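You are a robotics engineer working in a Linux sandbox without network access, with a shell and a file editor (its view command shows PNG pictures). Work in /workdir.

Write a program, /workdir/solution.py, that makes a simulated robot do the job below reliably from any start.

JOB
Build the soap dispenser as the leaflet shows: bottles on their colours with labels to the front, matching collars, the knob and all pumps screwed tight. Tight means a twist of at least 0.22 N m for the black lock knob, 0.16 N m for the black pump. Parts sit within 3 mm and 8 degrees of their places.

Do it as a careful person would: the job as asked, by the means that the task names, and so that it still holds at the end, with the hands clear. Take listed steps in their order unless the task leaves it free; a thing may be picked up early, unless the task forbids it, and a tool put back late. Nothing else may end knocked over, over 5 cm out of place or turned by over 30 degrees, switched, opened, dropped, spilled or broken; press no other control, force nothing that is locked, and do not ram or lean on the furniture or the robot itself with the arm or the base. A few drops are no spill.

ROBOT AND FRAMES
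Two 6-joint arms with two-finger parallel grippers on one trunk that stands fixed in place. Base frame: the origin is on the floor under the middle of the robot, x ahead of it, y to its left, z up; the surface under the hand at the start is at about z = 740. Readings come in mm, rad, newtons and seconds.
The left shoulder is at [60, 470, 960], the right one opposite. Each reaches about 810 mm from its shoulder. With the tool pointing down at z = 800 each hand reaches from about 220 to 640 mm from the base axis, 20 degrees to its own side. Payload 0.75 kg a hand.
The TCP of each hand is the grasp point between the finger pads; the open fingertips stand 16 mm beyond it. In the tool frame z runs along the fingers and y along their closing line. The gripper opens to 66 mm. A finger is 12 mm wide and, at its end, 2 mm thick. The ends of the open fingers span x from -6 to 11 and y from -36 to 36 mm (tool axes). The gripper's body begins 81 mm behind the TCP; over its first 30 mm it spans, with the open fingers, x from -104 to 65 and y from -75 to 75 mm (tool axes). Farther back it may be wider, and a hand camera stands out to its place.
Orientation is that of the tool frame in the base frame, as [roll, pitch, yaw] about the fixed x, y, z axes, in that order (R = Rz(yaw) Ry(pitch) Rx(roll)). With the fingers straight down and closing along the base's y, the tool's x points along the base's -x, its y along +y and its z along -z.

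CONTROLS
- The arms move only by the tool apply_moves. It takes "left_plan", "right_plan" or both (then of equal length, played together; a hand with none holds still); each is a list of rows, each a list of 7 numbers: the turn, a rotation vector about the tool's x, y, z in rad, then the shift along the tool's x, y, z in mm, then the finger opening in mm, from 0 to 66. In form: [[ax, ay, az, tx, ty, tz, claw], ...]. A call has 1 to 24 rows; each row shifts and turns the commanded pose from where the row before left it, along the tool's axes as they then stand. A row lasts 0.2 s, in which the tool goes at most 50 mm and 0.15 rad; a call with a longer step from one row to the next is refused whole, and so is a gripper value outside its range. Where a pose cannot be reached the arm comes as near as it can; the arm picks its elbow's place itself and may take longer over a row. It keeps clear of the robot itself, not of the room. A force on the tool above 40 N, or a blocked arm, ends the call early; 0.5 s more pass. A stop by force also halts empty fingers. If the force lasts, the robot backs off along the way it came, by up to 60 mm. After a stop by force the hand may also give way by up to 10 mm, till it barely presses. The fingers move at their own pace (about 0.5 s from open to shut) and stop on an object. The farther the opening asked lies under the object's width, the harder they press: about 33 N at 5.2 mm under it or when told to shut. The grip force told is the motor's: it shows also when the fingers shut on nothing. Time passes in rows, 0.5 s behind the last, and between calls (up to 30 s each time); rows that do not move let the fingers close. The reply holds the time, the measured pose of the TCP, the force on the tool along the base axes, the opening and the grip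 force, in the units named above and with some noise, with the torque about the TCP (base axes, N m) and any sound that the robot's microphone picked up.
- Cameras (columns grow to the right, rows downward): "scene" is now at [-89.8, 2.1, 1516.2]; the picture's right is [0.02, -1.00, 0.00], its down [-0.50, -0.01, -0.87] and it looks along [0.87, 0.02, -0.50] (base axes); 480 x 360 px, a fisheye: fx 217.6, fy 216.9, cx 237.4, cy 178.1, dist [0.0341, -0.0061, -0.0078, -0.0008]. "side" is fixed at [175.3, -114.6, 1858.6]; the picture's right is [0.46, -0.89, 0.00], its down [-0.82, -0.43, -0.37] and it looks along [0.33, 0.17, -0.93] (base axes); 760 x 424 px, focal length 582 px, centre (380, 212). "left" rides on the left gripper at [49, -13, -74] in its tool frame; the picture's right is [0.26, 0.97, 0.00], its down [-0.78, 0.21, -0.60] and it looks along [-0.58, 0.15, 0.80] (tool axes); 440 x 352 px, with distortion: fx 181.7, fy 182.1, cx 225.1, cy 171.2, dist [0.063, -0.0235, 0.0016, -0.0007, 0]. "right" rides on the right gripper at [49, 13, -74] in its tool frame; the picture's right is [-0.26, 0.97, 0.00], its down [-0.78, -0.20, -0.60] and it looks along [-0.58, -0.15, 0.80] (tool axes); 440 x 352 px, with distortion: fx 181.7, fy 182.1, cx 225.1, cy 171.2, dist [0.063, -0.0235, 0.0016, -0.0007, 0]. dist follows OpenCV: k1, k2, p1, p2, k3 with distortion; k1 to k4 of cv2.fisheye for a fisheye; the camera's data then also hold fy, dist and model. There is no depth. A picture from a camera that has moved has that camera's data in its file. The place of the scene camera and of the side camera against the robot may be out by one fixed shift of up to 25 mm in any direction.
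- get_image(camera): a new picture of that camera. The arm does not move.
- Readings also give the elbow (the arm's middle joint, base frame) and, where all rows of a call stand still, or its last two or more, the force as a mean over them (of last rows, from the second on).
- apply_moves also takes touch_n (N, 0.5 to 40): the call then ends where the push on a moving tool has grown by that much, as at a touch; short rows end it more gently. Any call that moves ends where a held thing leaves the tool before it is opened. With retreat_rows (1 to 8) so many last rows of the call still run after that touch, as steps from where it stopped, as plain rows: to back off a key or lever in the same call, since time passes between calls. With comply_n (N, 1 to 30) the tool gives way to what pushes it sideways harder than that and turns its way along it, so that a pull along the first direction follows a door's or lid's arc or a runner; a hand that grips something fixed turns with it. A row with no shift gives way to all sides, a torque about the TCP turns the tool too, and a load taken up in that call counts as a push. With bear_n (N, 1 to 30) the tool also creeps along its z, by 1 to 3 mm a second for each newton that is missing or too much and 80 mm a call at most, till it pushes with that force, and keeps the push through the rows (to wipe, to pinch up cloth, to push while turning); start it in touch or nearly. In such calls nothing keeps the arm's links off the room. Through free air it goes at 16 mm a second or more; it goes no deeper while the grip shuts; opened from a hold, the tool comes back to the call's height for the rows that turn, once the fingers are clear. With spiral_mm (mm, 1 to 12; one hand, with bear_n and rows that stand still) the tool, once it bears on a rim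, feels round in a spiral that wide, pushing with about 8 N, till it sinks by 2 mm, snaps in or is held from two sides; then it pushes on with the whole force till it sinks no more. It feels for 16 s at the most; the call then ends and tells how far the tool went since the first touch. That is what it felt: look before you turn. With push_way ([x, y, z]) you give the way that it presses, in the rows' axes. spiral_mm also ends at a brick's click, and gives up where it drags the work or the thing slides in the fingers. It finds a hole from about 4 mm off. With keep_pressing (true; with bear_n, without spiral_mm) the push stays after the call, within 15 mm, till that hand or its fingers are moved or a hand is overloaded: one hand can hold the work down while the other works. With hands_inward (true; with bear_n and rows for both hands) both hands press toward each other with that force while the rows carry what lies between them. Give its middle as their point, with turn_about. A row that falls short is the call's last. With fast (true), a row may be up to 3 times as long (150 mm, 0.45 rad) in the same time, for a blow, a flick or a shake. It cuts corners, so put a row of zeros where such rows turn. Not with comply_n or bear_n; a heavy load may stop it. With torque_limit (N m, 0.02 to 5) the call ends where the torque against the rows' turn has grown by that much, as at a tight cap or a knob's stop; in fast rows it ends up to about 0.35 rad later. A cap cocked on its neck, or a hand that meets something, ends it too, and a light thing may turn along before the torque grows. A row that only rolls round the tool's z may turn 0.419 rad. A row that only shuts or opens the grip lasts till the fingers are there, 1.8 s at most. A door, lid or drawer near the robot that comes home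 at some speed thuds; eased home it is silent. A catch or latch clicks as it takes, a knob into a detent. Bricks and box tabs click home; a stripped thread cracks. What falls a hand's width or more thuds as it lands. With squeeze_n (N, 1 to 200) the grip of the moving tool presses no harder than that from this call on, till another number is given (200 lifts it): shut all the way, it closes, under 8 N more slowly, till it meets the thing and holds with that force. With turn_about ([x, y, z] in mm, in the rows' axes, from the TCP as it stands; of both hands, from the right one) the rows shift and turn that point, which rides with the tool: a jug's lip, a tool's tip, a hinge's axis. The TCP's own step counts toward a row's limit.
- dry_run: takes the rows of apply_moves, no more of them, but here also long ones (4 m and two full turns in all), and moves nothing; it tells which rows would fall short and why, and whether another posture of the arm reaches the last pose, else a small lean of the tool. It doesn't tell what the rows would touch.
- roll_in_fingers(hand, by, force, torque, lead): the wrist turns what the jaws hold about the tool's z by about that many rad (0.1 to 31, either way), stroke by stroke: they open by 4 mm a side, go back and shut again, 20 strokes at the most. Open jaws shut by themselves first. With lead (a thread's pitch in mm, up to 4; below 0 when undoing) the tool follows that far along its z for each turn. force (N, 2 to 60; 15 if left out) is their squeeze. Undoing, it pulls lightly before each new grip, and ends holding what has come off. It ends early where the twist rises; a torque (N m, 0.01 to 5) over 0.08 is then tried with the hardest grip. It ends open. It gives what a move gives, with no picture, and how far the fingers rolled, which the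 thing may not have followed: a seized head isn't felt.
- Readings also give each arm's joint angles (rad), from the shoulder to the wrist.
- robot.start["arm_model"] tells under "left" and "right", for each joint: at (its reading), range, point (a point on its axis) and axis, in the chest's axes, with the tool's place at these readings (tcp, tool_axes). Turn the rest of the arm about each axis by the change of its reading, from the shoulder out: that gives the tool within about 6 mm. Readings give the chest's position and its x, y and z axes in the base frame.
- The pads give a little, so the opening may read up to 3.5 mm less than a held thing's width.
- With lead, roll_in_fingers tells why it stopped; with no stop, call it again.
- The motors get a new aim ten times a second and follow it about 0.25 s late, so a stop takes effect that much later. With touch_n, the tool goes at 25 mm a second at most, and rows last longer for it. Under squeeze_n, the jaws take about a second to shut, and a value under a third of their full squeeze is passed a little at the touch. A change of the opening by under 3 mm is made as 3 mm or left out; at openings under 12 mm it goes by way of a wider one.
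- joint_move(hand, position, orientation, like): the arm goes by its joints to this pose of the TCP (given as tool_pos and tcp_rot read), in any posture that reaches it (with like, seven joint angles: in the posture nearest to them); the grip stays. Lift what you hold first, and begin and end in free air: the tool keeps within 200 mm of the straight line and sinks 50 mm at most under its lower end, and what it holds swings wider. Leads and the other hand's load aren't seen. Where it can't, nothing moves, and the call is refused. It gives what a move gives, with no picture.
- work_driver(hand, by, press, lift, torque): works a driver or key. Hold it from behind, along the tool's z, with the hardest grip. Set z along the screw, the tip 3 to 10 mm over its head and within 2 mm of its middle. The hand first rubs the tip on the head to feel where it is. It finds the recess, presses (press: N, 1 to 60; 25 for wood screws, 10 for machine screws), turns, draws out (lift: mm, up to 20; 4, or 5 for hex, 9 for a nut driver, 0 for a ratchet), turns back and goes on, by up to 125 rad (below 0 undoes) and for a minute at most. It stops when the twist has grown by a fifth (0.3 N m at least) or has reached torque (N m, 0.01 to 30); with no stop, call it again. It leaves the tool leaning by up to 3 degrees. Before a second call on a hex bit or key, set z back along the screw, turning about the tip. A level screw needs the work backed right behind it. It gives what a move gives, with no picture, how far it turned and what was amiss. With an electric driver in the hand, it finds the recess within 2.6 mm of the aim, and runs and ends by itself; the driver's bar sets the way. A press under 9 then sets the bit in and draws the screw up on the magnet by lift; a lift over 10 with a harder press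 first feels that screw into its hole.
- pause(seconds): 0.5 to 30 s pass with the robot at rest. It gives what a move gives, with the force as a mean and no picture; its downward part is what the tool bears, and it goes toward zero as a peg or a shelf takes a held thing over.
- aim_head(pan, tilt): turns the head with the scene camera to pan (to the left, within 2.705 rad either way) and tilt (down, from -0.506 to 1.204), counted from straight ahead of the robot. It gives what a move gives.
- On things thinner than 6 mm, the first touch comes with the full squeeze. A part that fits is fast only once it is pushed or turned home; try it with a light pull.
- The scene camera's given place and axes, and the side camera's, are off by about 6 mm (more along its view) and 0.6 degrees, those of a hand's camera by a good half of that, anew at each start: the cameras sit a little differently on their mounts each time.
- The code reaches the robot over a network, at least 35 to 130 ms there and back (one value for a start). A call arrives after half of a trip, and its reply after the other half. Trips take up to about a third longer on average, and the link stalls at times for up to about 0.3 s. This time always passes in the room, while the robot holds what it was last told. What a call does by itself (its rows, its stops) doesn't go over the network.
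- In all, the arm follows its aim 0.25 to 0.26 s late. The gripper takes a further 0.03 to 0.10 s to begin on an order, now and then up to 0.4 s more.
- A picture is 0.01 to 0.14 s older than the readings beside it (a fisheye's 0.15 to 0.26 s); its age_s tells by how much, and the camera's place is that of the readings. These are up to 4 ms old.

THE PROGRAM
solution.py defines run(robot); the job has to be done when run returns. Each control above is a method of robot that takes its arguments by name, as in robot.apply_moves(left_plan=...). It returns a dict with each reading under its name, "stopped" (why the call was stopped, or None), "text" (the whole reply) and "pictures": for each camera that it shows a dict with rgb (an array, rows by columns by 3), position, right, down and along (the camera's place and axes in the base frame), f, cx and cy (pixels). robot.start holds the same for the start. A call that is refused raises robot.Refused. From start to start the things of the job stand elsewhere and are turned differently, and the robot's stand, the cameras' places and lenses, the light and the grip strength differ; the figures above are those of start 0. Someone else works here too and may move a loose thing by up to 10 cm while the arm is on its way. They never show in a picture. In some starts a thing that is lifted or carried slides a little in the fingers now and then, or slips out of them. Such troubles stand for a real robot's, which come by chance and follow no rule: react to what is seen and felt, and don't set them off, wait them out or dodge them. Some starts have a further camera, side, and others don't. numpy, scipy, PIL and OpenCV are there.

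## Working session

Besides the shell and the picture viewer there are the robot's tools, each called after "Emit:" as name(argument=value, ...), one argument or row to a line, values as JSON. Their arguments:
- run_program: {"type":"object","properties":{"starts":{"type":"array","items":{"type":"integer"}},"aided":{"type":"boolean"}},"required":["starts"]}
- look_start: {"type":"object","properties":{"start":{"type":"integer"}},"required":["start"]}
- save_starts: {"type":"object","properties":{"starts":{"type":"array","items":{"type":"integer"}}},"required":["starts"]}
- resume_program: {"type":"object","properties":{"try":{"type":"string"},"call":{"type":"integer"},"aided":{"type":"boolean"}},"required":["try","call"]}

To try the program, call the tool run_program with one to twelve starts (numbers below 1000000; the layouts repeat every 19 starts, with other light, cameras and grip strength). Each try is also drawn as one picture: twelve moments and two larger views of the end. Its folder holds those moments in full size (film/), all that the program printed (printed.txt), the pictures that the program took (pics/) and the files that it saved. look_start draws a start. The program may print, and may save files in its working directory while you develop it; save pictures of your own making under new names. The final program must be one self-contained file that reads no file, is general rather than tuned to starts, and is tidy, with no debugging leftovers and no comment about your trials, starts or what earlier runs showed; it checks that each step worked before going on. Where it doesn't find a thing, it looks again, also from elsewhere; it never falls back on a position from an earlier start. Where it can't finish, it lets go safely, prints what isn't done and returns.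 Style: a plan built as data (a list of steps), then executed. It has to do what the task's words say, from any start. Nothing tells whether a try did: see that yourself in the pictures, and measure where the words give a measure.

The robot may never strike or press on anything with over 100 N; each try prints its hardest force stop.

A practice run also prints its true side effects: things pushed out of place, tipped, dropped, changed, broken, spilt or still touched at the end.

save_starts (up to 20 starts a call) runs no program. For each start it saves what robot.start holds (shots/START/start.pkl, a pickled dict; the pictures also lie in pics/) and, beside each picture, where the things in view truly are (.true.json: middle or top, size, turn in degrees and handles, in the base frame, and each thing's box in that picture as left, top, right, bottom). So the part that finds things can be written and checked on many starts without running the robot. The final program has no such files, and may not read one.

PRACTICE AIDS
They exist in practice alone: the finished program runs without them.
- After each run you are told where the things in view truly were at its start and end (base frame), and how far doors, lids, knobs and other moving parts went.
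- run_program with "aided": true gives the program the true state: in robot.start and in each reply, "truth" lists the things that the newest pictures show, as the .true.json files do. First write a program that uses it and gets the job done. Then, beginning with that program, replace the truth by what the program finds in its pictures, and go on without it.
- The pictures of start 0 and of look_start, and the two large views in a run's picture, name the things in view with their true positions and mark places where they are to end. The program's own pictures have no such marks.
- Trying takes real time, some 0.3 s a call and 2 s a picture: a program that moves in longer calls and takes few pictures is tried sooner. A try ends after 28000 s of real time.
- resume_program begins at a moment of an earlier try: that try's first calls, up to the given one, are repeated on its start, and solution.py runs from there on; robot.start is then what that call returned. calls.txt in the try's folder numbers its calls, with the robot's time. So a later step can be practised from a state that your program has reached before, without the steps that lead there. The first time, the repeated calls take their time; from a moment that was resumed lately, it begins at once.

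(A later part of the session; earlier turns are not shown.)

```bash
cd /workdir; cat src/50_vision.py src/55_search.py
```

```text
# ---------------------------------------------------------------- pictures

# Of two tints that meet at an outline, the earlier one tells what to look for.
ORDER = {tint: rank for rank, tint in enumerate(("shade", *TINTS[:-1], None))}
CONTRASTS = np.array([[1, 0, -1], [-0.8, 1.6, -0.8], [-1, 0, 1], [-0.4] * 3, [0.4] * 3, [1, 0, -1], [0.33] * 3, [-0.4] * 3])
BLEED = np.array([0.3, 0.3, 0.3, 0.22, 0.0, 0.1, 0.0, 0.3])  # pixels that a tint loses to its surroundings
# A finger at y > 0 with the jaws shut: its straight outlines (ends and outward way), and its two convex parts.
FINGER_EDGES = np.array([[[8.3, 2.5, 14.63], [13.4, 12.69, -9.99], [1, 1, 0]], [[5.35, 0, 16.26], [-1.77, -0.18, 15.81], [0, 0, 1]],
                         [[-4.0, 0.51, 9.69], [-16.95, 4.15, -25.93], [-1, 0, 0]]])
FINGER_PARTS = [np.array(part) + [0.5, 0, -0.8] for part in (
    [[7.5, 0, 17], [7.6, 2, 17], [-2.5, 0, 17], [-2.5, 2, 17], [19, 5, -36], [18.6, 24, -36], [-27, 7, -52], [-27, 28, -52]],
    [[15, 4, -24], [15, 19, -24], [26, 6, -42], [26, 29, -42], [27, 7, -52], [27, 30, -52], [-27, 7, -52], [-27, 30, -52],
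     [-27, 8, -80], [-27, 30, -80], [15, 8, -68], [15, 30, -68]])]


def ramp(value, low, high):
    return np.clip((value - low) / (high - low), 0, 1)


class Outline:
    """Outline samples of one thing, in its frame, each with the tint that marks it and that tint's side."""

    def __init__(self, thing, points, tangents, outward, tints, signs):
        self.thing, self.points, self.tangents, self.outward = thing, points, tangents, outward
        self.tints, self.signs = tints, signs

    def __len__(self):
        return len(self.points)

    def only(self, chosen):
        return Outline(self.thing, *(a[chosen] for a in (self.points, self.tangents, self.outward, self.tints, self.signs)))


class View:
    """A picture and the camera that took it."""

    def __init__(self, picture, camera, hand=None, opening=OPEN):
        self.lens, self.camera, self.hand, self.opening = picture, camera, hand, opening
        self.height, self.width = picture["rgb"].shape[:2]
        self.refresh()
        rgb = cv2.GaussianBlur(picture["rgb"].astype(np.float32), (0, 0), 0.6)
        self.mask_fingers()
        rgb /= self.table_colour(rgb)
        light = rgb.mean(2)
        self.light, self.contrast = light + 0.15, np.einsum("hwc,kc->khw", rgb, CONTRASTS).astype(np.float32)
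        red, green, blue = np.moveaxis(rgb, 2, 0) / (light + 0.1)
        level = np.log(light + 0.05)
        self.likeness = np.array([
            ramp(red - blue, 0.2, 0.7) * ramp(red - green, 0.15, 0.45),
            ramp(green - np.maximum(red, blue), 0.06, 0.3), ramp(blue - red, 0.12, 0.5),
            ramp(light, 0.8, 0.45) * ramp(np.ptp(rgb, axis=2), 0.25, 0.15), ramp(light, 1.0, 1.35),
            ramp(red - blue, 0.2, 0.5) * ramp(red - green, 0.5, 0.38), 4 * level, -2 * level], np.float32)

    def refresh(self):
        self.pose, self.twists = self.camera.place()
        self.eye = self.pose[:3, 3]

    def project(self, points):
        return self.through_lens((points - self.eye) @ self.pose[:3, :3])

    def through_lens(self, local):
        flat = local[..., :2] / np.maximum(local[..., 2:], 0.5)
        k, square = self.lens["dist"], np.sum(flat ** 2, -1, keepdims=True)
        if self.lens["model"] == "fisheye":
            angle = np.arctan(np.sqrt(square))
            flat = flat * angle / np.sqrt(square + 1e-12) * np.polyval([*k[3::-1], 1], angle ** 2)
        else:
            skew = np.array([k[3], k[2]])
            flat = flat * (np.polyval([k[4], k[1], k[0], 1], np.minimum(square, 3)) + 2 * np.clip(flat, -2, 2) @ skew[:, None]) \
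                + np.minimum(square, 3) * skew
        return flat * [self.lens["f"], self.lens["fy"]] + [self.lens["cx"], self.lens["cy"]]

    def on_level(self, pixels, z):
        """Where the rays of pixels meet a level plane."""
        matrix = np.array([[self.lens["f"], 0, self.lens["cx"]], [0, self.lens["fy"], self.lens["cy"]], [0, 0, 1]])
        undistort = cv2.fisheye.undistortPoints if self.lens["model"] == "fisheye" else cv2.undistortPoints
        flat = undistort(np.asarray(pixels, float).reshape(-1, 1, 2), matrix, np.array(self.lens["dist"], float))[:, 0]
        rays = np.c_[flat, np.ones(len(flat))] @ self.pose[:3, :3].T
        return self.eye + rays * (z - self.eye[2]) / np.minimum(rays[:, 2:], -1e-3)

    def mask_fingers(self):
        hidden = np.zeros((self.height, self.width), np.uint8)
        for side in (-1, 1) if self.hand else ():
            for part in FINGER_PARTS:
                corners = (part + [0, self.opening / 2, 0]) * [1, side, 1]
                lines = corners[:, None, None] + (corners[None, :, None] - corners[:, None, None]) * np.linspace(0, 0.5, 5)[:, None]
                pixels = self.project(apply(self.hand.place()[0], lines.reshape(-1, 3)))
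                cv2.fillConvexPoly(hidden, cv2.convexHull(np.clip(pixels, -2000, 2000).astype(np.int32)), 1)
        self.clear = 1 - cv2.dilate(hidden, np.ones((5, 5), np.uint8))
        self.clear[[0, 1, -2, -1], :] = self.clear[:, [0, 1, -2, -1]] = 0

    def table_colour(self, rgb):
        """The camera's colour of the bare table, from its pictures so far."""
        spots = np.mgrid[220:700:12, -550:550:12, TABLE:TABLE + 1].reshape(3, -1).T
        pixels = self.project(spots)
        seen = self.pick(rgb, pixels[self.pick(self.clear, pixels) > 0])
        if len(seen) > 300 and self.eye[2] > TABLE + 270:
            self.camera.greys.append(np.median(seen, 0))
        return np.median(self.camera.greys or [np.median(rgb, (0, 1))], 0).astype(np.float32)

    def pick(self, image, pixels, layers=None):
        u = np.clip(pixels[..., 0] + 0.5, 0, self.width - 1).astype(int)
        v = np.clip(pixels[..., 1] + 0.5, 0, self.height - 1).astype(int)
        return image[v, u] if layers is None else image[layers, v, u]

    def blend(self, images, layers, pixels):
        corner = np.floor(pixels)
        u, v = np.moveaxis(pixels - corner, -1, 0)
        return sum(weight * self.pick(images, corner + step, layers) for step, weight in
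                   (((0, 0), (1 - u) * (1 - v)), ((1, 0), u * (1 - v)), ((0, 1), (1 - u) * v), ((1, 1), u * v)))

    def image_of(self, outline, pose):
        """The samples' places in the room and the picture, their normals, lengths and the pixels in a mm."""
        points = apply(pose, outline.points)
        pixels = self.project(points)
        along = self.project(apply(pose, outline.points + 0.1 * outline.tangents)) - pixels
        across = self.project(apply(pose, outline.points + 0.1 * outline.outward)) - pixels
        normals = unit(along[:, ::-1] * [1, -1])
        scale = 10 * np.sum(normals * across, 1)
        return points, pixels, normals * np.sign(scale)[:, None], 10 * norm(along), np.abs(scale) + 1e-6

    def bare_outline(self, thing, pose, spacing):
        """A thing's outline, spacing pixels apart, as if nothing hid it; and the solid of each sample."""
        points, tangents, outward, owner = thing.shape.outline(apply(inverse(pose), self.eye))
        outline = Outline(thing, points, tangents, outward, thing.shape.tints[owner], np.ones(len(points)))
        chosen = np.diff(np.cumsum(self.image_of(outline, pose)[3]) // spacing, prepend=-1) > 0
        return outline.only(chosen), owner[chosen]

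    def trace(self, thing, scenery):
        """The part of a thing's outline that this picture should show."""
        pose = thing.pose()
        outline, owner = self.bare_outline(thing, pose, 2.0)
        points, pixels, normals, _, scale = self.image_of(outline, pose)
        shown = np.all([self.pick(self.clear, pixels + k * normals) > 0 for k in (-1.5, 1.5)], 0)
        shown &= (points - self.eye) @ self.pose[:3, 2] > 25
        outline, owner, points, step = outline.only(shown), owner[shown], points[shown], np.maximum(1.2, 1.5 / scale[shown])
        outward = outline.outward @ pose[:3, :3].T
        depth = np.minimum(step, np.array([solid.half.min() for solid in thing.shape.solids])[owner])
        beside = np.r_[points - depth[:, None] * outward, points + step[:, None] * outward]
        inside, outside = scenery.first_hits(self.eye, beside)[0].reshape(2, -1)
        ranks, tints = np.array([ORDER[solid.tint] for solid in scenery.solids] + [ORDER[None]]), scenery.tints
        own = ranks[inside] < ranks[outside]
        outline.tints, outline.signs = np.where(own, tints[inside], tints[outside]), np.where(own, 1, -1)
        return outline.only((inside == scenery.first[thing] + owner) & (ranks[inside] != ranks[outside]))

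    def finger_outline(self):
        rows = [[*(a + (b - a) * share + [0, self.opening / 2, 0]) * [1, side, 1], *(b - a) * [1, side, 1] / 10, *out * [1, side, 1]]
                for side in (-1, 1) for a, b, out in FINGER_EDGES for share in np.linspace(0, 1, 14)]
        points, tangents, outward = np.hsplit(np.array(rows), 3)
        return Outline(self.hand, points, tangents, unit(outward), np.full(len(rows), TINTS.index("black")), np.ones(len(rows)))

    def agreement(self, tints, signs, pixels, across):
        """From -1 to 1: how well the tints on both sides of pixels match an outline there."""
        step = self.pick(self.likeness, pixels - across, tints) - self.pick(self.likeness, pixels + across, tints)
        step = np.clip(np.where(tints == METAL, np.abs(step), signs * step), -1, 1)
        return np.where(self.pick(self.clear, pixels) > 0, step, 0.2)

    def edges_near(self, outline, pixels, normals, reach):
        """How far along its normal each sample's edge lies, and how plain that edge is."""
        offsets = np.arange(-reach - 1.5, reach + 1.6, 0.5)
        probes = pixels[:, None] + normals[:, None] * offsets[:, None]
        profile = self.blend(self.contrast, outline.tints[:, None], probes)
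        step = (profile[:, :-4] - profile[:, 4:]) / self.pick(self.light, pixels)[:, None]
        step = np.where(outline.tints[:, None] == METAL, np.abs(step), outline.signs[:, None] * step)
        left, middle, right = step[:, :-2], step[:, 1:-1], step[:, 2:]
        peaks = middle * ((middle >= left) & (middle > right))
        best = np.argmax(peaks * np.exp(-0.5 * (offsets[3:-3] / (reach + 0.5)) ** 2), 1)[:, None]
        left, middle, right, peak = (np.take_along_axis(a, best, 1)[:, 0] for a in (left, middle, right, peaks))
        found = offsets[3:-3][best[:, 0]] + 0.25 * np.clip((right - left) / np.maximum(2 * middle - left - right, 1e-6), -1, 1)
        return found + outline.signs * BLEED[outline.tints], ramp(peak, 0.04, 0.16)

    def slopes(self, outline):
        """The samples in the picture, and how their pixels move with each correction."""
        pose, twists = outline.thing.place()
        points, pixels, normals, _, scale = self.image_of(outline, pose)
        gradient = np.stack([self.project(points + 0.1 * axis) - pixels for axis in np.eye(3)], -1) * 10
        return pixels, normals, scale, np.concatenate([np.cross(points[:, None], gradient), gradient], -1) @ (twists - self.twists)

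    def align(self, outlines, belief):
        """Tries shifts along the most doubtful ways and moves the belief to the one that matches best."""
        pixels, normals, _, slopes = (np.concatenate(a) for a in zip(*map(self.slopes, outlines)))
        some = slice(None, None, len(pixels) // 250 + 1)
        tints, signs = (np.concatenate([getattr(o, name) for o in outlines])[some] for name in ("tints", "signs"))
        pixels, normals, slopes = pixels[some], normals[some], slopes[some]
        flat = slopes.reshape(-1, slopes.shape[-1])
        variances, ways = np.linalg.eigh(flat @ belief.spread @ flat.T)
        sizes = np.sqrt(np.maximum(variances[-3:], 1e-9) / len(pixels))
        if sizes[-1] < 1.0:
            return
        modes = belief.spread @ flat.T @ ways[:, -3:] / np.sqrt(np.maximum(variances[-3:], 1e-9))
        gap = max(2.0, sizes.prod() ** (1 / 3) / 3.5)
        trials = np.stack(np.meshgrid(*[np.arange(-(3.5 * s // gap), 3.5 * s // gap + 1) * gap / s for s in sizes]), -1).reshape(-1, 3)
        moved = pixels + np.einsum("nik,tk->tni", slopes @ modes, trials)
        scores = self.agreement(tints, signs, moved, gap * normals).mean(1) - 0.006 * np.sum(trials ** 2, 1)
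        belief.state += modes @ trials[np.argmax(scores)]
        self.refresh()

    def refine(self, outlines, belief, prior, reaches):
        """Draws the outlines onto the edges; gives the new covariance."""
        for reach in reaches:
            information, pull = 0, 0
            for outline in outlines:
                pixels, normals, scale, slopes = self.slopes(outline)
                found, plain = self.edges_near(outline, pixels, normals, reach)
                noise = np.hypot(0.35, 0.25 * scale) * np.where(outline.tints == METAL, 2, 1)
                weights = plain / (1 + (found / (0.3 * reach + 0.5 * noise)) ** 2)
                weights /= noise ** 2 * max(1, plain.sum() / 12)
                slopes = np.einsum("ni,nik->nk", normals, slopes)
                information = information + slopes.T @ (weights[:, None] * slopes)
                pull = pull + slopes.T @ (weights * (found + slopes @ (belief.state - prior)))
            spread = np.linalg.solve(np.eye(len(prior)) + belief.spread @ information, belief.spread)
            belief.state = prior + spread @ pull
            self.refresh()
        return (spread + spread.T) / 2

    def match(self, outline):
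        """The share of an outline that lies on edges of the right tint."""
        _, pixels, normals, _, scale = self.image_of(outline, outline.thing.place()[0])
        found, plain = self.edges_near(outline, pixels, normals, 2.5)
        tinted = ramp(self.agreement(outline.tints, outline.signs, pixels, np.maximum(1.5, 1.5 * scale)[:, None] * normals), 0.02, 0.2)
        return np.mean(plain * tinted * (np.abs(found) < 1.2 + 0.5 * scale))


def fit(view, sought, things, belief, least=0.45):
    """Fits things to a picture. Gives the match and the outline's size of each that the picture should show."""
    def outlines():
        scenery = Scenery(things)
        return [outline for outline in (view.trace(thing, scenery) for thing in sought) if len(outline) >= 8]

    view.refresh()
    prior, shown = belief.state.copy(), outlines()
    if shown:
        view.align(shown, belief)
        view.refine(outlines() or shown, belief, prior, (6, 4, 3))
        shown = outlines()
    good = [outline for outline in shown if view.match(outline) > least]
    if good:
        belief.spread = view.refine(good, belief, prior, (3, 2, 2))
    else:
        belief.state = prior
        view.refresh()
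    return {outline.thing: (view.match(outline), len(outline)) for outline in shown}


def quality(seen):
    return sum(match * size ** 0.5 for match, size in seen.values()) / (sum(size ** 0.5 for _, size in seen.values()) + 2)


def refit(view, seen, sought, things, belief, start, doubts, gain):
    """Fits again from start with more doubt, and keeps that only where it matches clearly better."""
    kept = belief.saved()
    belief.restore(start)
    for part, doubt in doubts:
        belief.fade(part, 1.0, doubt)
    again = fit(view, sought, things, belief)
    if quality(again) > max(0.55, quality({thing: seen[thing] for thing in sought if thing in seen}) + gain):
        return {**{thing: seen[thing] for thing in seen if thing not in sought}, **again}
    belief.restore(kept)
    view.refresh()
    return seen


def observe(view, things, belief):
    """Fits the known things to a picture, allowing for a camera or single things that are farther off than believed."""
    sought = [thing for thing in things if thing.known and len(thing.shape.edges) and not (view.hand and thing.kind == "leaflet")]
    start = belief.saved()
    seen = fit(view, sought, things, belief)
    if view.hand and seen and quality(seen) < 0.65:
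        doubts = [(view.hand.lasting, 0.4 * JOINT_DOUBT)] + [(thing.part, 0.3 * thing.slack) for thing in seen]
        seen = refit(view, seen, sought, things, belief, start, doubts, 0.1)
    for thing in sought:
        family = [other for other in sought if thing in (other, other.carrier)]
        for scale in (1, 3.5):
            shown = {other: seen[other] for other in family if other in seen}
            if sum(size for _, size in shown.values()) > 20 and quality(shown) < 0.5:
                doubts = [(thing.part, scale * thing.slack * [1, 1, 1, 1, 1, 1 / scale])]
                seen = refit(view, seen, family, things, belief, belief.saved(), doubts, 0.2)
    return seen


def fit_mount(view, belief):
    """Finds where the hand's camera sits from the open fingers in its picture."""
    prior, fingers = belief.state.copy(), view.finger_outline()
    view.clear[:] = 1
    for _ in range(3):
        view.align([fingers], belief)
        spread = view.refine([fingers], belief, prior, (8, 6, 4, 3, 2))
        found = view.match(fingers) > 0.85
        if found:
            break
    belief.state, belief.spread = (belief.state, spread) if found else (prior, belief.spread)
    view.refresh()
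    view.mask_fingers()
    return found


# ---------------------------------------------------------------- finding things anywhere in a picture

WORK_AREA = np.array([[150.0, -760.0], [860.0, 680.0]])
LABEL_POINTS = np.mgrid[-15:16:6, -26.3:-26, 34:80:9].reshape(3, -1).T


class Lookout:
    """How to seek a kind of thing: the tint at a mark on it, the size of a search cell, the ways it may rest, the merit asked."""

    def __init__(self, tint, mark, cell, rests, least, doubt=STANDING):
        self.tint, self.mark, self.cell = TINTS.index(tint), np.array(mark, float), cell
        self.rests, self.least, self.doubt = rests, least, doubt


def headings(count, span=2 * np.pi, first=0.0, height=0.0, tilt=np.eye(3)):
    return [frame(rz(first + span * k / count) @ tilt, (0, 0, TABLE + height)) for k in range(count)]


LYING_PUMPS = [rest for roll in (0.37, 2.77) for rest in headings(24, height=16.4, tilt=ry(np.pi / 2) @ rz(roll))]
LOOKOUTS = {
    "leaflet": Lookout("white", (0, -29, 132), 80, headings(11, 1.4, -2.2), 0.4, STANDING * [1, 1, 1, 2, 2, 1]),
    "rack": Lookout("wood", (0, 0, RACK_TOP), 50, headings(20, np.pi), 0.6),
    "stand": Lookout("green", (0, POCKET_Y, FLOOR), 40, headings(48), 0.55),
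    "plate": Lookout("metal", (42, 0, 4), 50, headings(48, height=REST_TOP), 0.68),
    "knob": Lookout("black", (0, 0, 12), 30, headings(1), 0.85),
    "pump": Lookout("black", (0, 0, 9), 30, LYING_PUMPS, 0.68, LYING),
    **{f"{colour} bottle": Lookout(colour, (0, 0, 80), 40, headings(7, np.pi / 2), 0.55) for colour in COLOURS},
    **{f"{colour} collar": Lookout(colour, (0, 0, 9), 30, headings(1), 0.52) for colour in COLOURS},
}


def search_cells(view, lookout, scenery, near):
    """Middles of the cells in which the picture shows the tint of a mark and no known thing explains it."""
    level = apply(lookout.rests[0], lookout.mark)[2]
    likeness = view.likeness[lookout.tint]
    if lookout.tint == METAL:
        likeness = likeness - cv2.blur(likeness, (31, 31))
    pixels = np.argwhere((likeness > 0.25) & (view.clear > 0))[:, ::-1]
    if not len(pixels):
        return []
    points = view.on_level(pixels[::len(pixels) // 6000 + 1], level)
    points = points[np.all((points[:, :2] > WORK_AREA[0]) & (points[:, :2] < WORK_AREA[1]), 1)]
    if near is not None:
        points = points[norm(points[:, :2] - near[:2]) < 190]
    hits, depths = scenery.first_hits(view.eye, points)
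    points = points[(hits < 0) | ((scenery.tints[hits] != lookout.tint) & (depths > norm(points - view.eye)))]
    cells, counts = np.unique(np.round(points[:, :2] / lookout.cell), axis=0, return_counts=True)
    return [np.r_[cells[k] * lookout.cell, level] for k in np.argsort(-counts)[:60] if counts[k] > 1]


def best_shift(view, thing, pose, mark, reach):
    """The level shift of a pose at which its outline agrees best with the picture: agreement and new pose."""
    spot = apply(pose, mark)
    pixel = view.project(spot)
    rate = max(np.sqrt(abs(np.linalg.det(view.project(spot + np.eye(3)[:2]) - pixel))), 0.05)
    step = max(reach / 4, 1 / rate)
    outline, _ = view.bare_outline(thing, pose, max(1.5, rate * norm(np.ptp(thing.shape.skin, axis=0)) / 25))
    _, pixels, normals, _, _ = view.image_of(outline, pose)
    offsets = np.arange(-np.ceil(reach / step), np.ceil(reach / step) + 1) * step
    shifts = np.stack(np.meshgrid(offsets, offsets, [0]), -1).reshape(-1, 3)
    moved = pixels + (view.project(spot + shifts) - pixel)[:, None]
    scores = view.agreement(outline.tints, outline.signs, moved, max(1.2, 0.8 * step * rate) * normals).mean(1)
    return scores.max(), shifted(pose, shifts[np.argmax(scores)])


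def guesses_on_table(view, thing, scenery, near):
    """Poses that a loose thing may have: agreement, pose, doubt and carrier."""
    lookout = LOOKOUTS[thing.kind]
    poses = [shifted(rest, (cell - apply(rest, lookout.mark)) * [1, 1, 0])
             for cell in search_cells(view, lookout, scenery, near) for rest in lookout.rests]
    return [(*best_shift(view, thing, pose, lookout.mark, lookout.cell / 2), lookout.doubt, None) for pose in poses]


def guesses_in_rack(view, thing, rack):
    poses = [rack.pose() @ frame(rz(angle), (x, 0, RACK_TOP)) for x in RACK_HOLES for angle in np.arange(16) * np.pi / 8]
    return [(*best_shift(view, thing, pose, (0, 0, 25), 2.0), PERCHED, rack) for pose in poses]


def try_guess(view, probe, things, belief, pose, doubt, carrier):
    """Fits a guess to the picture and takes it back; gives its merit and its fitted pose."""
    saved = belief.saved()
    probe.put(pose, doubt, carrier)
    prior, merit = belief.state.copy(), 0.0
    for reaches in ((5, 4, 3), (3, 2), ()):
        outline = view.trace(probe, Scenery([*things, probe]))
        if len(outline) < 8:
            break
        if reaches:
            view.refine([outline], belief, prior, reaches)
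        else:
            whole = len(view.bare_outline(probe, probe.pose(), 2.0)[0])
            merit = view.match(outline) * min(1.0, len(outline) / (0.6 * whole)) ** 0.5
    pose = probe.pose()
    belief.restore(saved)
    view.refresh()
    return merit, pose


def search(view, thing, things, belief, near=None):
    """Seeks a thing all over a picture, or near a place, and puts it where it is found."""
    probe, things = copy.copy(thing), [other for other in things if other is not thing and not other.astray]
    probe.shape, scenery = SHAPES[thing.kind], Scenery(things)
    guesses = guesses_on_table(view, probe, scenery, near)
    for rack in things:
        if thing.kind == "pump" and rack.kind == "rack" and rack.known:
            guesses += guesses_in_rack(view, probe, rack)
    tried, best = [], (LOOKOUTS[thing.kind].least, None)
    for agreement, pose, doubt, carrier in sorted(guesses, key=lambda guess: -guess[0])[:150]:
        skin = apply(pose, probe.shape.skin)
        if agreement < 0.15 or len(tried) == 8:
            break
        if any(norm(skin - other).max() < 14 for other in tried):
            continue
        if scenery.gaps(skin[skin[:, 2] > pose[2, 3] + 6] if carrier else skin, floor=0).min() > -6:
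            tried.append(skin)
            merit, fitted = try_guess(view, probe, things, belief, pose, doubt, carrier)
            if merit > best[0]:
                best = merit, (fitted, doubt, carrier)
    if best[1]:
        thing.put(*best[1])
        thing.shape, thing.votes = probe.shape, np.zeros(4)
    return bool(best[1])


def label_votes(view, bottle, scenery):
    """For each of a bottle's four faces: above 0 where the picture shows paper, below 0 where it shows none."""
    votes, own = np.zeros(4), scenery.first[bottle] + np.arange(len(bottle.shape.solids))
    for k in range(4):
        face = bottle.pose() @ frame(rz(k * np.pi / 2))
        points = apply(face, LABEL_POINTS)
        pixels = view.project(points)
        shown = (view.pick(view.clear, pixels) > 0) & np.isin(scenery.first_hits(view.eye, points)[0], own)
        facing = unit(view.eye - points.mean(0)) @ -face[:3, 1]
        if facing > 0.15 and shown.sum() > 8:
            bare = np.mean(view.pick(view.likeness[bottle.shape.tints[0]], pixels[shown]) > 0.6)
            votes[k] = (1 - 2 * bare) * min(1.0, shown.mean() * cv2.contourArea(cv2.convexHull(pixels.astype(np.float32))) / 40)
    return votes


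def note_label(view, bottle, scenery):
    """Once the label's face is seen, or the three others are, the bottle's frame is turned to have it in front."""
    bottle.votes = np.clip(bottle.votes + label_votes(view, bottle, scenery), -1.5, 1.5)
    face = int(np.argmax(bottle.votes))
    if bottle.votes[face] > 0.6 or (np.sort(bottle.votes)[2] < -0.6 < bottle.votes[face]):
        bottle.rest, bottle.votes = bottle.rest @ frame(rz(face * np.pi / 2)), np.roll(bottle.votes, -face)
        bottle.shape = LABELLED[bottle.kind]


def note_spout(view, pump, scenery):
    """Turns a pump about its axis where the picture shows its spout elsewhere than believed."""
    turns = np.array([frame(rz(angle)) for angle in np.arange(72) * np.pi / 36])
    lines = np.mgrid[-8:9:8, -31:-16:3.5, 40:41].reshape(3, -1).T
    points = apply_each(pump.pose() @ turns, lines)
    pixels = view.project(points)
    shown = (view.pick(view.clear, pixels) > 0).reshape(72, 3, -1)
    black = view.pick(view.likeness[TINTS.index("black")], pixels).reshape(72, 3, -1)
    believed = points[0].reshape(3, -1, 3)[1]
    open_to_view = shown[0, 1] & (scenery.first_hits(view.eye, believed)[1] > norm(believed - view.eye) - 12)
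    if open_to_view.sum() >= 3 and black[0, 1, open_to_view].mean() < 0.35:
        scores = (shown[:, 1] * black[:, 1] * (1 - (black[:, 0] + black[:, 2]) / 2)).mean(1)
        best = np.argmax(scores + 0.5 * (np.roll(scores, 1) + np.roll(scores, -1)))
        if scores[best] > 0.4:
            pump.put(pump.pose() @ turns[best], np.maximum(pump.slack, TURNED) * 0.5, pump.carrier)
```

```bash
cd /workdir; cat src/60_planning.py src/70_cell.py
```

```text
# ---------------------------------------------------------------- planning

HAND_BODY = np.array([*([0, y, -82, 24] for y in (-52, -26, 0, 26, 52)), [50, -11, -84, 16], [50, 11, -84, 16],
                      [-86, 0, -110, 35], [-45, 0, -115, 26], [0, 0, -130, 34], [0, 0, -170, 36], [0, 0, -205, 45]], float)
JOINT_SPARE = np.array([0.05, 0.06, 0.22, 0.1, 0.1, 0.1])
JOINT_EASE = np.array([0.3, 0.3, 0.45, 0.8, 0.5, 0.5])
STANDOFF = 75.0
CRUISE = TABLE + 160  # hands and loads travel above this level where they can
DETOUR = 3.2  # the cost of setting a part down to take it anew

Seats = namedtuple("Seats", "carrier poses rims")  # poses on the carrier; heights at which the part may catch on its way down
Move = namedtuple("Move", "cost arm grasp seats seat")


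def hand_balls(opening):
    """Balls that fill the hand: their middles, their radii, and the gap wanted round each."""
    rise = np.array([1, 5, 10, 16, 24, 34, 46, 60, 74.0])
    half, radius = np.minimum(5.5 + 0.33 * rise, 26), np.minimum(1 + 0.215 * rise, 12)
    fingers = [np.c_[2 + across * (half - radius), side * (opening / 2 + 0.1 * rise + radius), 16 - rise, radius]
               for side in (-1, 1) for across in (-1, 0, 1)]
    balls = np.vstack([*fingers, HAND_BODY])
    return balls[:, :3], balls[:, 3], np.clip(1.5 + 0.3 * (16 - balls[:, 2]), 2, 25)


def strain(arm, tools):
    """The cost of tool poses from the joints' nearness to their limits; infinite out of reach."""
    q = joints_for(arm.side, tools) - arm.offsets()
    room = np.minimum(q - JOINT_LOW, JOINT_HIGH - q)
    costs = np.sum(ramp(room - JOINT_SPARE, JOINT_EASE, 0) ** 2 + 5 * ramp(room, JOINT_SPARE, 0), -1)
    return np.where(room.min(-1) > 0, costs, np.inf)


def crowding(scenery, tools, opening):
    """The cost of tool poses from the hand's nearness to things; infinite where it would touch."""
    middles, radii, wanted = hand_balls(opening)
    ease = (scenery.gaps(apply_each(tools, middles), radii) / wanted).min(-1)
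    return np.where(ease > 0, 4 * ramp(ease, 1, 0) ** 2 + 5 * ramp(ease, 0.25, 0), np.inf)


class Handling:
    """The ways to hold a kind of part: across a pinch point that lies depth beyond the TCP, at various yaws and leans."""

    def __init__(self, kind, width, opening, pinch, depth, leans, yaws=np.arange(24) * np.pi / 12):
        self.width, self.opening, self.pinch, self.depth, self.leans = width, opening, np.array(pinch, float), depth, leans
        alone = Thing(Belief(), kind)
        alone.put(np.eye(4), SURE)
        grasps = np.array([self.grasp(yaw, lean) for lean in leans for yaw in yaws])
        middles, radii, _ = hand_balls(width + 3)
        clear = Scenery([alone]).gaps(apply_each(grasps, middles), radii, floor=-1e3).min(1) > 1
        self.grasps, self.costs = grasps[clear], np.repeat(np.abs(leans) + (np.array(leans) < 0) * 0.2, len(yaws))[clear]

    def grasp(self, yaw, lean):
        R = pointing(yaw, lean)
        return frame(R, self.pinch + 4 * abs(lean) * UP - R @ [1.5, 0, self.depth])


CARRYING = {
    "plate": Handling("plate", 31.8, 52, (0, 44, 2), 4.5, (-0.3, 0, 0.1, 0.2, 0.3, 0.4, 0.55, 0.7, 0.85), (-np.pi / 2, np.pi / 2)),
    "knob": Handling("knob", 28, 52, (0, 0, 10.5), 11, (-0.3, 0, 0.2, 0.4, 0.55, 0.7)),
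    "pump": Handling("pump", 32.8, 54, (0, 0, 10), 10, (-1.1, -0.9, -0.3, 0, 0.25, 0.5, 0.7, 0.85, 1.0, 1.15)),
    **dict.fromkeys([f"{colour} bottle" for colour in COLOURS], Handling("blue bottle", 23.6, 50, (0, 0, 116), 7, (-0.3, 0, 0.2, 0.4, 0.6, 0.8))),
    **dict.fromkeys([f"{colour} collar" for colour in COLOURS], Handling("blue collar", 39.4, 60, (0, 0, 5.5), 13, (-0.3, 0, 0.2, 0.4, 0.55))),
}


def site_costs(arm, scenery, opening, grasps, seats):
    """For each seat and grasp, the cost of coming to the tool pose from behind and of rising from it."""
    tools = (seats.carrier.pose() @ seats.poses if seats.carrier else seats.poses)[:, None] @ grasps
    behind, above = within_reach(arm.side, backed(tools, STANDOFF)), lifted(tools, max(seats.rims, default=0) + 6)
    costs = strain(arm, tools) + 0.3 * strain(arm, behind) + 0.6 * strain(arm, above)
    for pose in arm.shunned:
        costs += 2 * ramp(norm(apply_each(tools, HAND_BODY[:, :3]) - apply(pose, HAND_BODY[:, :3])).max(-1), 70, 25)
    for poses in (tools, backed(tools, 30), behind, above) if scenery else ():
        reached = np.isfinite(costs)
        if reached.any():
            costs[reached] += (1.0 if poses is tools else 0.3) * crowding(scenery, poses[reached], opening)
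    return costs


def spare_seats(cell, thing):
    """Where a part can be set down for a while: a pump in the rack, the plate on its rest, anything else on the bare table."""
    scenery, rack, rest = cell.scenery(thing), cell.thing("rack"), cell.thing("rest")
    if thing.kind == "pump":
        holes = [hole for hole in np.array([(x, 0, RACK_TOP) for x in RACK_HOLES]) if scenery.gaps(apply(rack.pose(), [hole + 15 * UP]))[0] > 5]
        return Seats(rack, np.reshape([frame(rz(k * np.pi / 6), hole) for hole in holes for k in range(12)], (-1, 4, 4)), (94, 23))
    if thing.kind == "plate":
        poses = [rest.pose() @ frame(rz(yaw + skew)) @ frame(p=(0, y, REST_TOP)) for yaw in (0, np.pi) for skew in (-0.2, 0, 0.2) for y in (-20, 0, 14)]
    else:
        spots = np.mgrid[220:641:20, -320:321:20, TABLE:TABLE + 1].reshape(3, -1).T
        size = norm(thing.shape.skin[:, :2]).max()
        spots = spots[scenery.gaps(spots + 8 * UP, cap=size + 12, floor=0) >= size + 12]
        spots = [spot for spot in spots if cv2.pointPolygonTest(cell.ground, tuple(spot[:2]), True) > 0.5 * size]
        poses = [frame(rz(k * np.pi / 4), spot) for spot in spots for k in range(8)]
    return Seats(None, np.reshape(poses, (-1, 4, 4)), ())


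def plan_move(arms, scenery, thing, seats, spare):
    """The best way to bring a part to its seats: straight there, or first to a spare seat from which that is easier."""
    handling, holder = CARRYING[thing.kind], [arm for arm in arms if thing.carrier is arm.hand]
    here = Seats(None, thing.pose()[None], (94 if thing.carrier else 0,))

    def costs(arm, grasps, places, checked=True):
        return site_costs(arm, checked and scenery, handling.opening, grasps, places)

    def cheapest(places, extra):
        tables = [(start + costs(arm, grasps, places) + extra, arm, grasps) for arm, grasps, start in holds]
        table, arm, grasps = min(tables, key=lambda entry: entry[0].min())
        seat, grasp = np.unravel_index(table.argmin(), table.shape)
        return Move(table.min(), arm, grasps[grasp], places, places.poses[seat])

    def onward(places, checked):
        return DETOUR + np.min([(end + costs(arm, handling.grasps, places, checked)).min(1) for arm, end in ends], 0)[:, None]

    holds = [(arm, (inverse(thing.pose()) @ arm.pose())[None], 0) for arm in holder]
    holds = holds or [(arm, handling.grasps, handling.costs + costs(arm, handling.grasps, here) + 0.7 * arm.parked) for arm in arms]
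    best = cheapest(seats, 0)
    if best.cost > DETOUR and len(spare.poses):
        ends = [(arm, handling.costs + costs(arm, handling.grasps, seats).min(0) + 0.7 * arm.parked) for arm in arms]
        first = np.min([(start + costs(arm, grasps, spare, False)).min(1) for arm, grasps, start in holds], 0)
        squeeze = 2 * ramp(scenery.gaps(apply_each(spare.poses, thing.shape.skin), floor=0).min(1), 30, 10) * (thing.kind not in ("pump", "plate"))
        chosen = np.argsort(first + squeeze + onward(spare, False)[:, 0])[:40]
        spare = spare._replace(poses=spare.poses[chosen])
        best = min(best, cheapest(spare, squeeze[chosen, None] + onward(spare, True)), key=lambda move: move.cost)
    if best.cost == np.inf:
        raise Trouble(f"no hand can bring the {thing.kind} to its place")
    return best


def path_rows(side, path):
    """How many rows each stretch of a joint path takes, and the tool's poses along it."""
    poses = np.array([forward(side, q) for q in path])
    cosines = (np.einsum("kij,kij->k", poses[1:, :3, :3], poses[:-1, :3, :3]) - 1) / 2
    rows = [norm(np.diff(poses[:, :3, 3], axis=0)) / 38, np.arccos(np.clip(cosines, -1, 1)) / 0.135, np.abs(np.diff(path, axis=0)).max(1) / 0.16]
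    return np.max(rows, 0) + 1e-6, poses


def route(arm, scenery, goal, load):
    """Joint waypoints to a goal that keep the hand and its load (points in the tool's frame) clear."""
    middles, radii, _ = hand_balls(max(arm.width(), arm.claw))
    middles, radii = np.vstack([middles, load]), np.r_[radii, np.zeros(len(load))]

    def leg(a, b, tight_ends):
        rows, poses = path_rows(arm.side, np.linspace(a, b, int(np.abs(b - a).max() / 0.07) + 4))
        balls = apply_each(poses, middles)
        gaps = scenery.gaps(balls, radii, 35.0).min(1)
        sideways = norm(np.diff(poses[:, :2, 3], axis=0)) / 38
        low = ramp((balls[1:, :, 2] - radii).min(1), CRUISE, CRUISE - 40) @ sideways
        touching = gaps.min() < min([10.0, *(gaps[end] - 0.3 * abs(gaps[end]) - 0.5 for end in tight_ends)])
        return rows.sum() + 1.5 * low + 25 * ramp(gaps[1:], 35, 0) ** 2 @ rows + 1e4 * touching

    def stops_near(q):
        pose = forward(arm.side, q)
        inward = unit((shoulder(arm.side) - pose[:3, 3]) * [1, 1, 0])
        poses = [shifted(pose, up * UP + back * inward) for up in (40, 90, 150) for back in (0, 60, 140) if pose[2, 3] + up < 1120]
        return [q] + [stop for stop in (joints_for(arm.side, pose) for pose in poses) if within_limits(stop - arm.offsets())]

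    start, end = arm.joints(), joints_for(arm.side, within_reach(arm.side, goal))
    starts = [(leg(start, stop, [0]), stop) for stop in stops_near(start)]
    ends = [(leg(stop, end, [-1]), stop) for stop in stops_near(end)]
    pairs = sorted(((a + b + np.abs(p - q).max() / 0.16, a + b, p, q) for a, p in starts for b, q in ends), key=lambda pair: pair[0])
    best = 1e4, None
    for least, so_far, p, q in pairs:
        if least < best[0]:
            cost = so_far + leg(p, q, [0] * (p is start) + [-1] * (q is end))
            best = min(best, (cost, [start, p, q, end]), key=lambda option: option[0])
    if best[1] is None:
        raise Trouble("there is no clear way for the arm")
    return best[1]


def timed(side, waypoints):
    """One joint position for each row along waypoints, eased at both ends."""
    path = np.vstack([np.linspace(a, b, 12) for a, b in zip(waypoints, waypoints[1:])])
    times = np.r_[0, np.cumsum(path_rows(side, path)[0])]
    paces = np.r_[0.35, 0.7, np.ones(max(int(times[-1] - 1.0), 0)), 0.7, 0.35]
    moments = np.cumsum(paces) / paces.sum() * times[-1]
    return np.transpose([np.interp(moments, times, joint) for joint in path.T])


def viewpoints(arm, scenery, points, yaw=None, facing=None, distances=(170, 240, 310)):
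    """Tool poses from which the hand's camera sees points well, with their costs, best first."""
    middle, view = points.mean(0), arm.camera.last_open_view
    bearing = np.arctan2(*(middle - shoulder(arm.side))[[1, 0]])
    turns, leans, backs = np.array([(turn, lean, back) for turn in np.arange(-7, 8) * 0.35 for lean in (-0.25, 0.0, 0.25, 0.5, 0.75) for back in distances]).T
    axes = np.array([frame(pointing(bearing + turn, lean), middle) for turn, lean in zip(turns, leans)])
    tools = backed(axes, backs[:, None])
    tools = np.vstack([tools, shifted(tools, tools[:, :3, 0] * backs[:, None] * 0.6)])
    eyes = tools @ inverse(arm.pose()) @ arm.camera.pose()
    local = (points - eyes[:, None, :3, 3]) @ eyes[:, :3, :3]
    shown = (view.pick(view.clear, view.through_lens(local)) > 0) & (local[..., 2] > 40)
    costs = 0.5 * strain(arm, tools) + 6 * (1 - shown.mean(1)) + norm(eyes[:, :3, 3] - middle) / 300
    costs += 0.1 * np.abs(joints_for(arm.side, tools) - arm.joints()).max(1) + 2 * ramp(tools[:, 2, 3], CRUISE + 30, CRUISE - 30)
    if yaw is not None:
        costs += np.tile(np.abs(turns - yaw * SIDE[arm.side]), 2)
    if facing is not None:
        costs += 8 * ramp(unit(eyes[:, :3, 3] - middle) @ facing, 0.5, 0.1)
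    best = [k for k in np.argsort(costs)[:25] if costs[k] < np.inf]
    for k in best:
        depths = scenery.first_hits(eyes[k, :3, 3], points)[1]
        costs[k] += 6 * np.mean(shown[k] & (depths < norm(points - eyes[k, :3, 3]) - 30)) + 2 * crowding(scenery, tools[k], OPEN + 20)
    return sorted(((costs[k], arm, tools[k]) for k in best if costs[k] < np.inf), key=lambda option: option[0])


# ---------------------------------------------------------------- looking and moving

LARGE = ("leaflet", "rack", *(f"{colour} bottle" for colour in COLOURS), "stand")
SMALL = ("plate", *(f"{colour} collar" for colour in COLOURS), "pump", "pump", "pump", "knob")


def patch(x, y, reach):
    """Points on a square of the table."""
    return np.mgrid[-1:1:5j, -1:1:5j, 0:1].reshape(3, -1).T * reach + [x, y, TABLE + 15]


class Cell:
    """The robot, and what it knows of the things on the table."""

    def __init__(self, robot):
        self.link, self.belief = Link(robot), Belief()
        self.arms = {side: Arm(self.link, side, self.belief) for side in SIDE}
        self.head, self.tried, self.ground = Camera(self.belief), None, None
        self.things = [Thing(self.belief, kind) for kind in ("room", "rest", *LARGE, *SMALL)]
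        self.thing("room").put(np.eye(4), SURE)
        for arm in self.arms.values():
            self.view_from(arm, robot.start["pictures"][arm.side])

    def thing(self, kind):
        return next(thing for thing in self.things if thing.kind == kind)

    def held_by(self, arm):
        return next((thing for thing in self.things if thing.known and thing.carrier is arm.hand), None)

    def scenery(self, *without):
        return Scenery([thing for thing in self.things if thing not in without and not isinstance(thing.carrier, Calibration)])

    def view_from(self, arm, picture):
        arm.hand.note_posture()
        view = View(picture, arm.camera, arm.hand, arm.width())
        if arm.width() > OPEN - 1:
            arm.camera.mounted = arm.camera.mounted or fit_mount(view, self.belief)
            arm.camera.last_open_view = view
        return view

    def look_over(self):
        """Seeks the large things with the head's camera."""
        picture = self.link.call("get_image", camera="scene")["pictures"]["scene"]
        self.head.mount(picture, SCENE_CAMERA_DOUBT)
        view = View(picture, self.head)
        found = [thing for thing in map(self.thing, LARGE) if not thing.known and search(view, thing, self.things, self.belief)]
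        fit(view, found, self.things, self.belief)
        for thing in found:
            thing.doubt(0.4 * STANDING)

    def look(self, arm, seeking=()):
        """Brings the belief up to date from a picture of the hand's camera; gives the things that it confirms."""
        view = self.view_from(arm, self.link.call("get_image", camera=arm.side)["pictures"][arm.side])
        seen = observe(view, self.things, self.belief)
        for thing, (match, size) in seen.items():
            if match > 0.5 or size > 30:
                thing.astray = match < 0.35 and not thing.fixed and not isinstance(thing.carrier, Calibration)
        missing = [thing for thing in self.things if thing.kind in LOOKOUTS and (thing.astray and thing in seen or thing in seeking)]
        failed, found = set(), []
        for thing in missing:
            if thing.kind not in failed and (thing.astray or not thing.known):
                near = None if thing in seeking else thing.pose()[:3, 3]
                found.append(thing) if search(view, thing, self.things, self.belief, near) else failed.add(thing.kind)
        if found:
            seen.update(fit(view, found, self.things, self.belief))
        if self.thing("plate") in found and not self.thing("rest").known:
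            self.thing("rest").put(lifted(self.thing("plate").pose(), -REST_TOP), SURE, self.thing("plate"))
        confirmed = [thing for thing, (match, size) in seen.items() if match > 0.5 and size >= 12]
        for thing in confirmed:
            if thing.kind in LABELLED:
                note_label(view, thing, Scenery(self.things))
            if thing.kind == "pump":
                note_spout(view, thing, Scenery(self.things))
        return confirmed

    def park(self, arm):
        if not arm.parked:
            self.move(arm, frame(pointing(0.6 * SIDE[arm.side]), (230, -640 * SIDE[arm.side], 1060)))
            arm.parked = True

    def travel(self, arm, goal):
        """Takes a hand to a goal through free air, with the other arm out of the way."""
        for other in self.arms.values():
            if other is not arm:
                self.park(other)
        arm.parked = False
        self.move(arm, goal)

    def move(self, arm, goal):
        held = self.held_by(arm)
        load = apply(inverse(arm.pose()) @ held.pose(), held.shape.skin) if held else np.zeros((0, 3))
        if not arm.follow(timed(arm.side, route(arm, self.scenery(), goal, load))):
            raise Trouble(f"the {arm.side} arm was stopped on its way")

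    def look_at(self, points, sides=tuple(SIDE), seeking=(), **wishes):
        """Looks at points from the best viewpoint of the given arms."""
        options = [(cost + 0.7 * arm.parked, arm, tool) for side in sides
                   for cost, arm, tool in viewpoints(self.arms[side], self.scenery(), points, **wishes)[:1]]
        if not options:
            return []
        _, arm, tool = min(options, key=lambda option: option[0])
        arm.claw = OPEN
        self.travel(arm, tool)
        return self.look(arm, seeking)

    def confirm(self, thing, arm):
        """Makes sure that a thing is where it is believed to be, from the hand's place or else from others."""
        if thing in self.look(arm):
            return
        for yaw in (None, 1.0, -1.0):
            if thing in self.look_at(apply(thing.pose(), thing.shape.skin[::7]), [arm.side], yaw=yaw):
                return
        thing.astray = True
        raise Trouble(f"the {thing.kind} is not where it should be")

    def seek(self, thing):
        """Looks over the table, spot by spot and from several sides, till a thing is found."""
        rack = self.thing("rack")
        hints = [thing.pose()[:3, 3]] if thing.known else []
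        if thing.kind == "pump" and rack.known:
            hints += [apply(rack.pose(), (x, 0, 0)) for x in (-150, 150, 0)]
        spots = [np.array([x, y, TABLE]) for x in (270, 430, 590) for y in range(-600, 601, 200)]
        spots = hints + sorted(spots, key=lambda spot: min(norm(spot - hint) for hint in hints or [spots[3]]))
        views = [(spot, yaw) for spot in hints for yaw in (0.0, 1.2, -1.2)] + [(spot, yaw) for yaw in (0.0, 1.2) for spot in spots]
        for spot, yaw in views:
            if thing.known and not thing.astray:
                return
            self.look_at(patch(*spot[:2], 90), seeking=[thing], yaw=yaw)
        if thing.astray or not thing.known:
            raise Trouble(f"the {thing.kind} was not found")

    def seek_label(self, bottle):
        """Looks at a bottle's unseen faces till the label's face is known."""
        for attempt in range(5):
            if bottle.shape is LABELLED[bottle.kind]:
                return
            faces = [bottle.pose() @ frame(rz(k * np.pi / 2)) for k in range(4) if bottle.votes[k] > -0.6]
            faces = sorted(faces or [bottle.pose()], key=lambda face: -face[0, 1])
            face = faces[attempt // 2 % len(faces)]
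            self.look_at(apply(face, LABEL_POINTS), facing=-face[:3, 1] @ rz(0.5 * (attempt % 2)))
        if bottle.shape is not LABELLED[bottle.kind]:
            raise Trouble(f"the label of the {bottle.kind} was not found")
```

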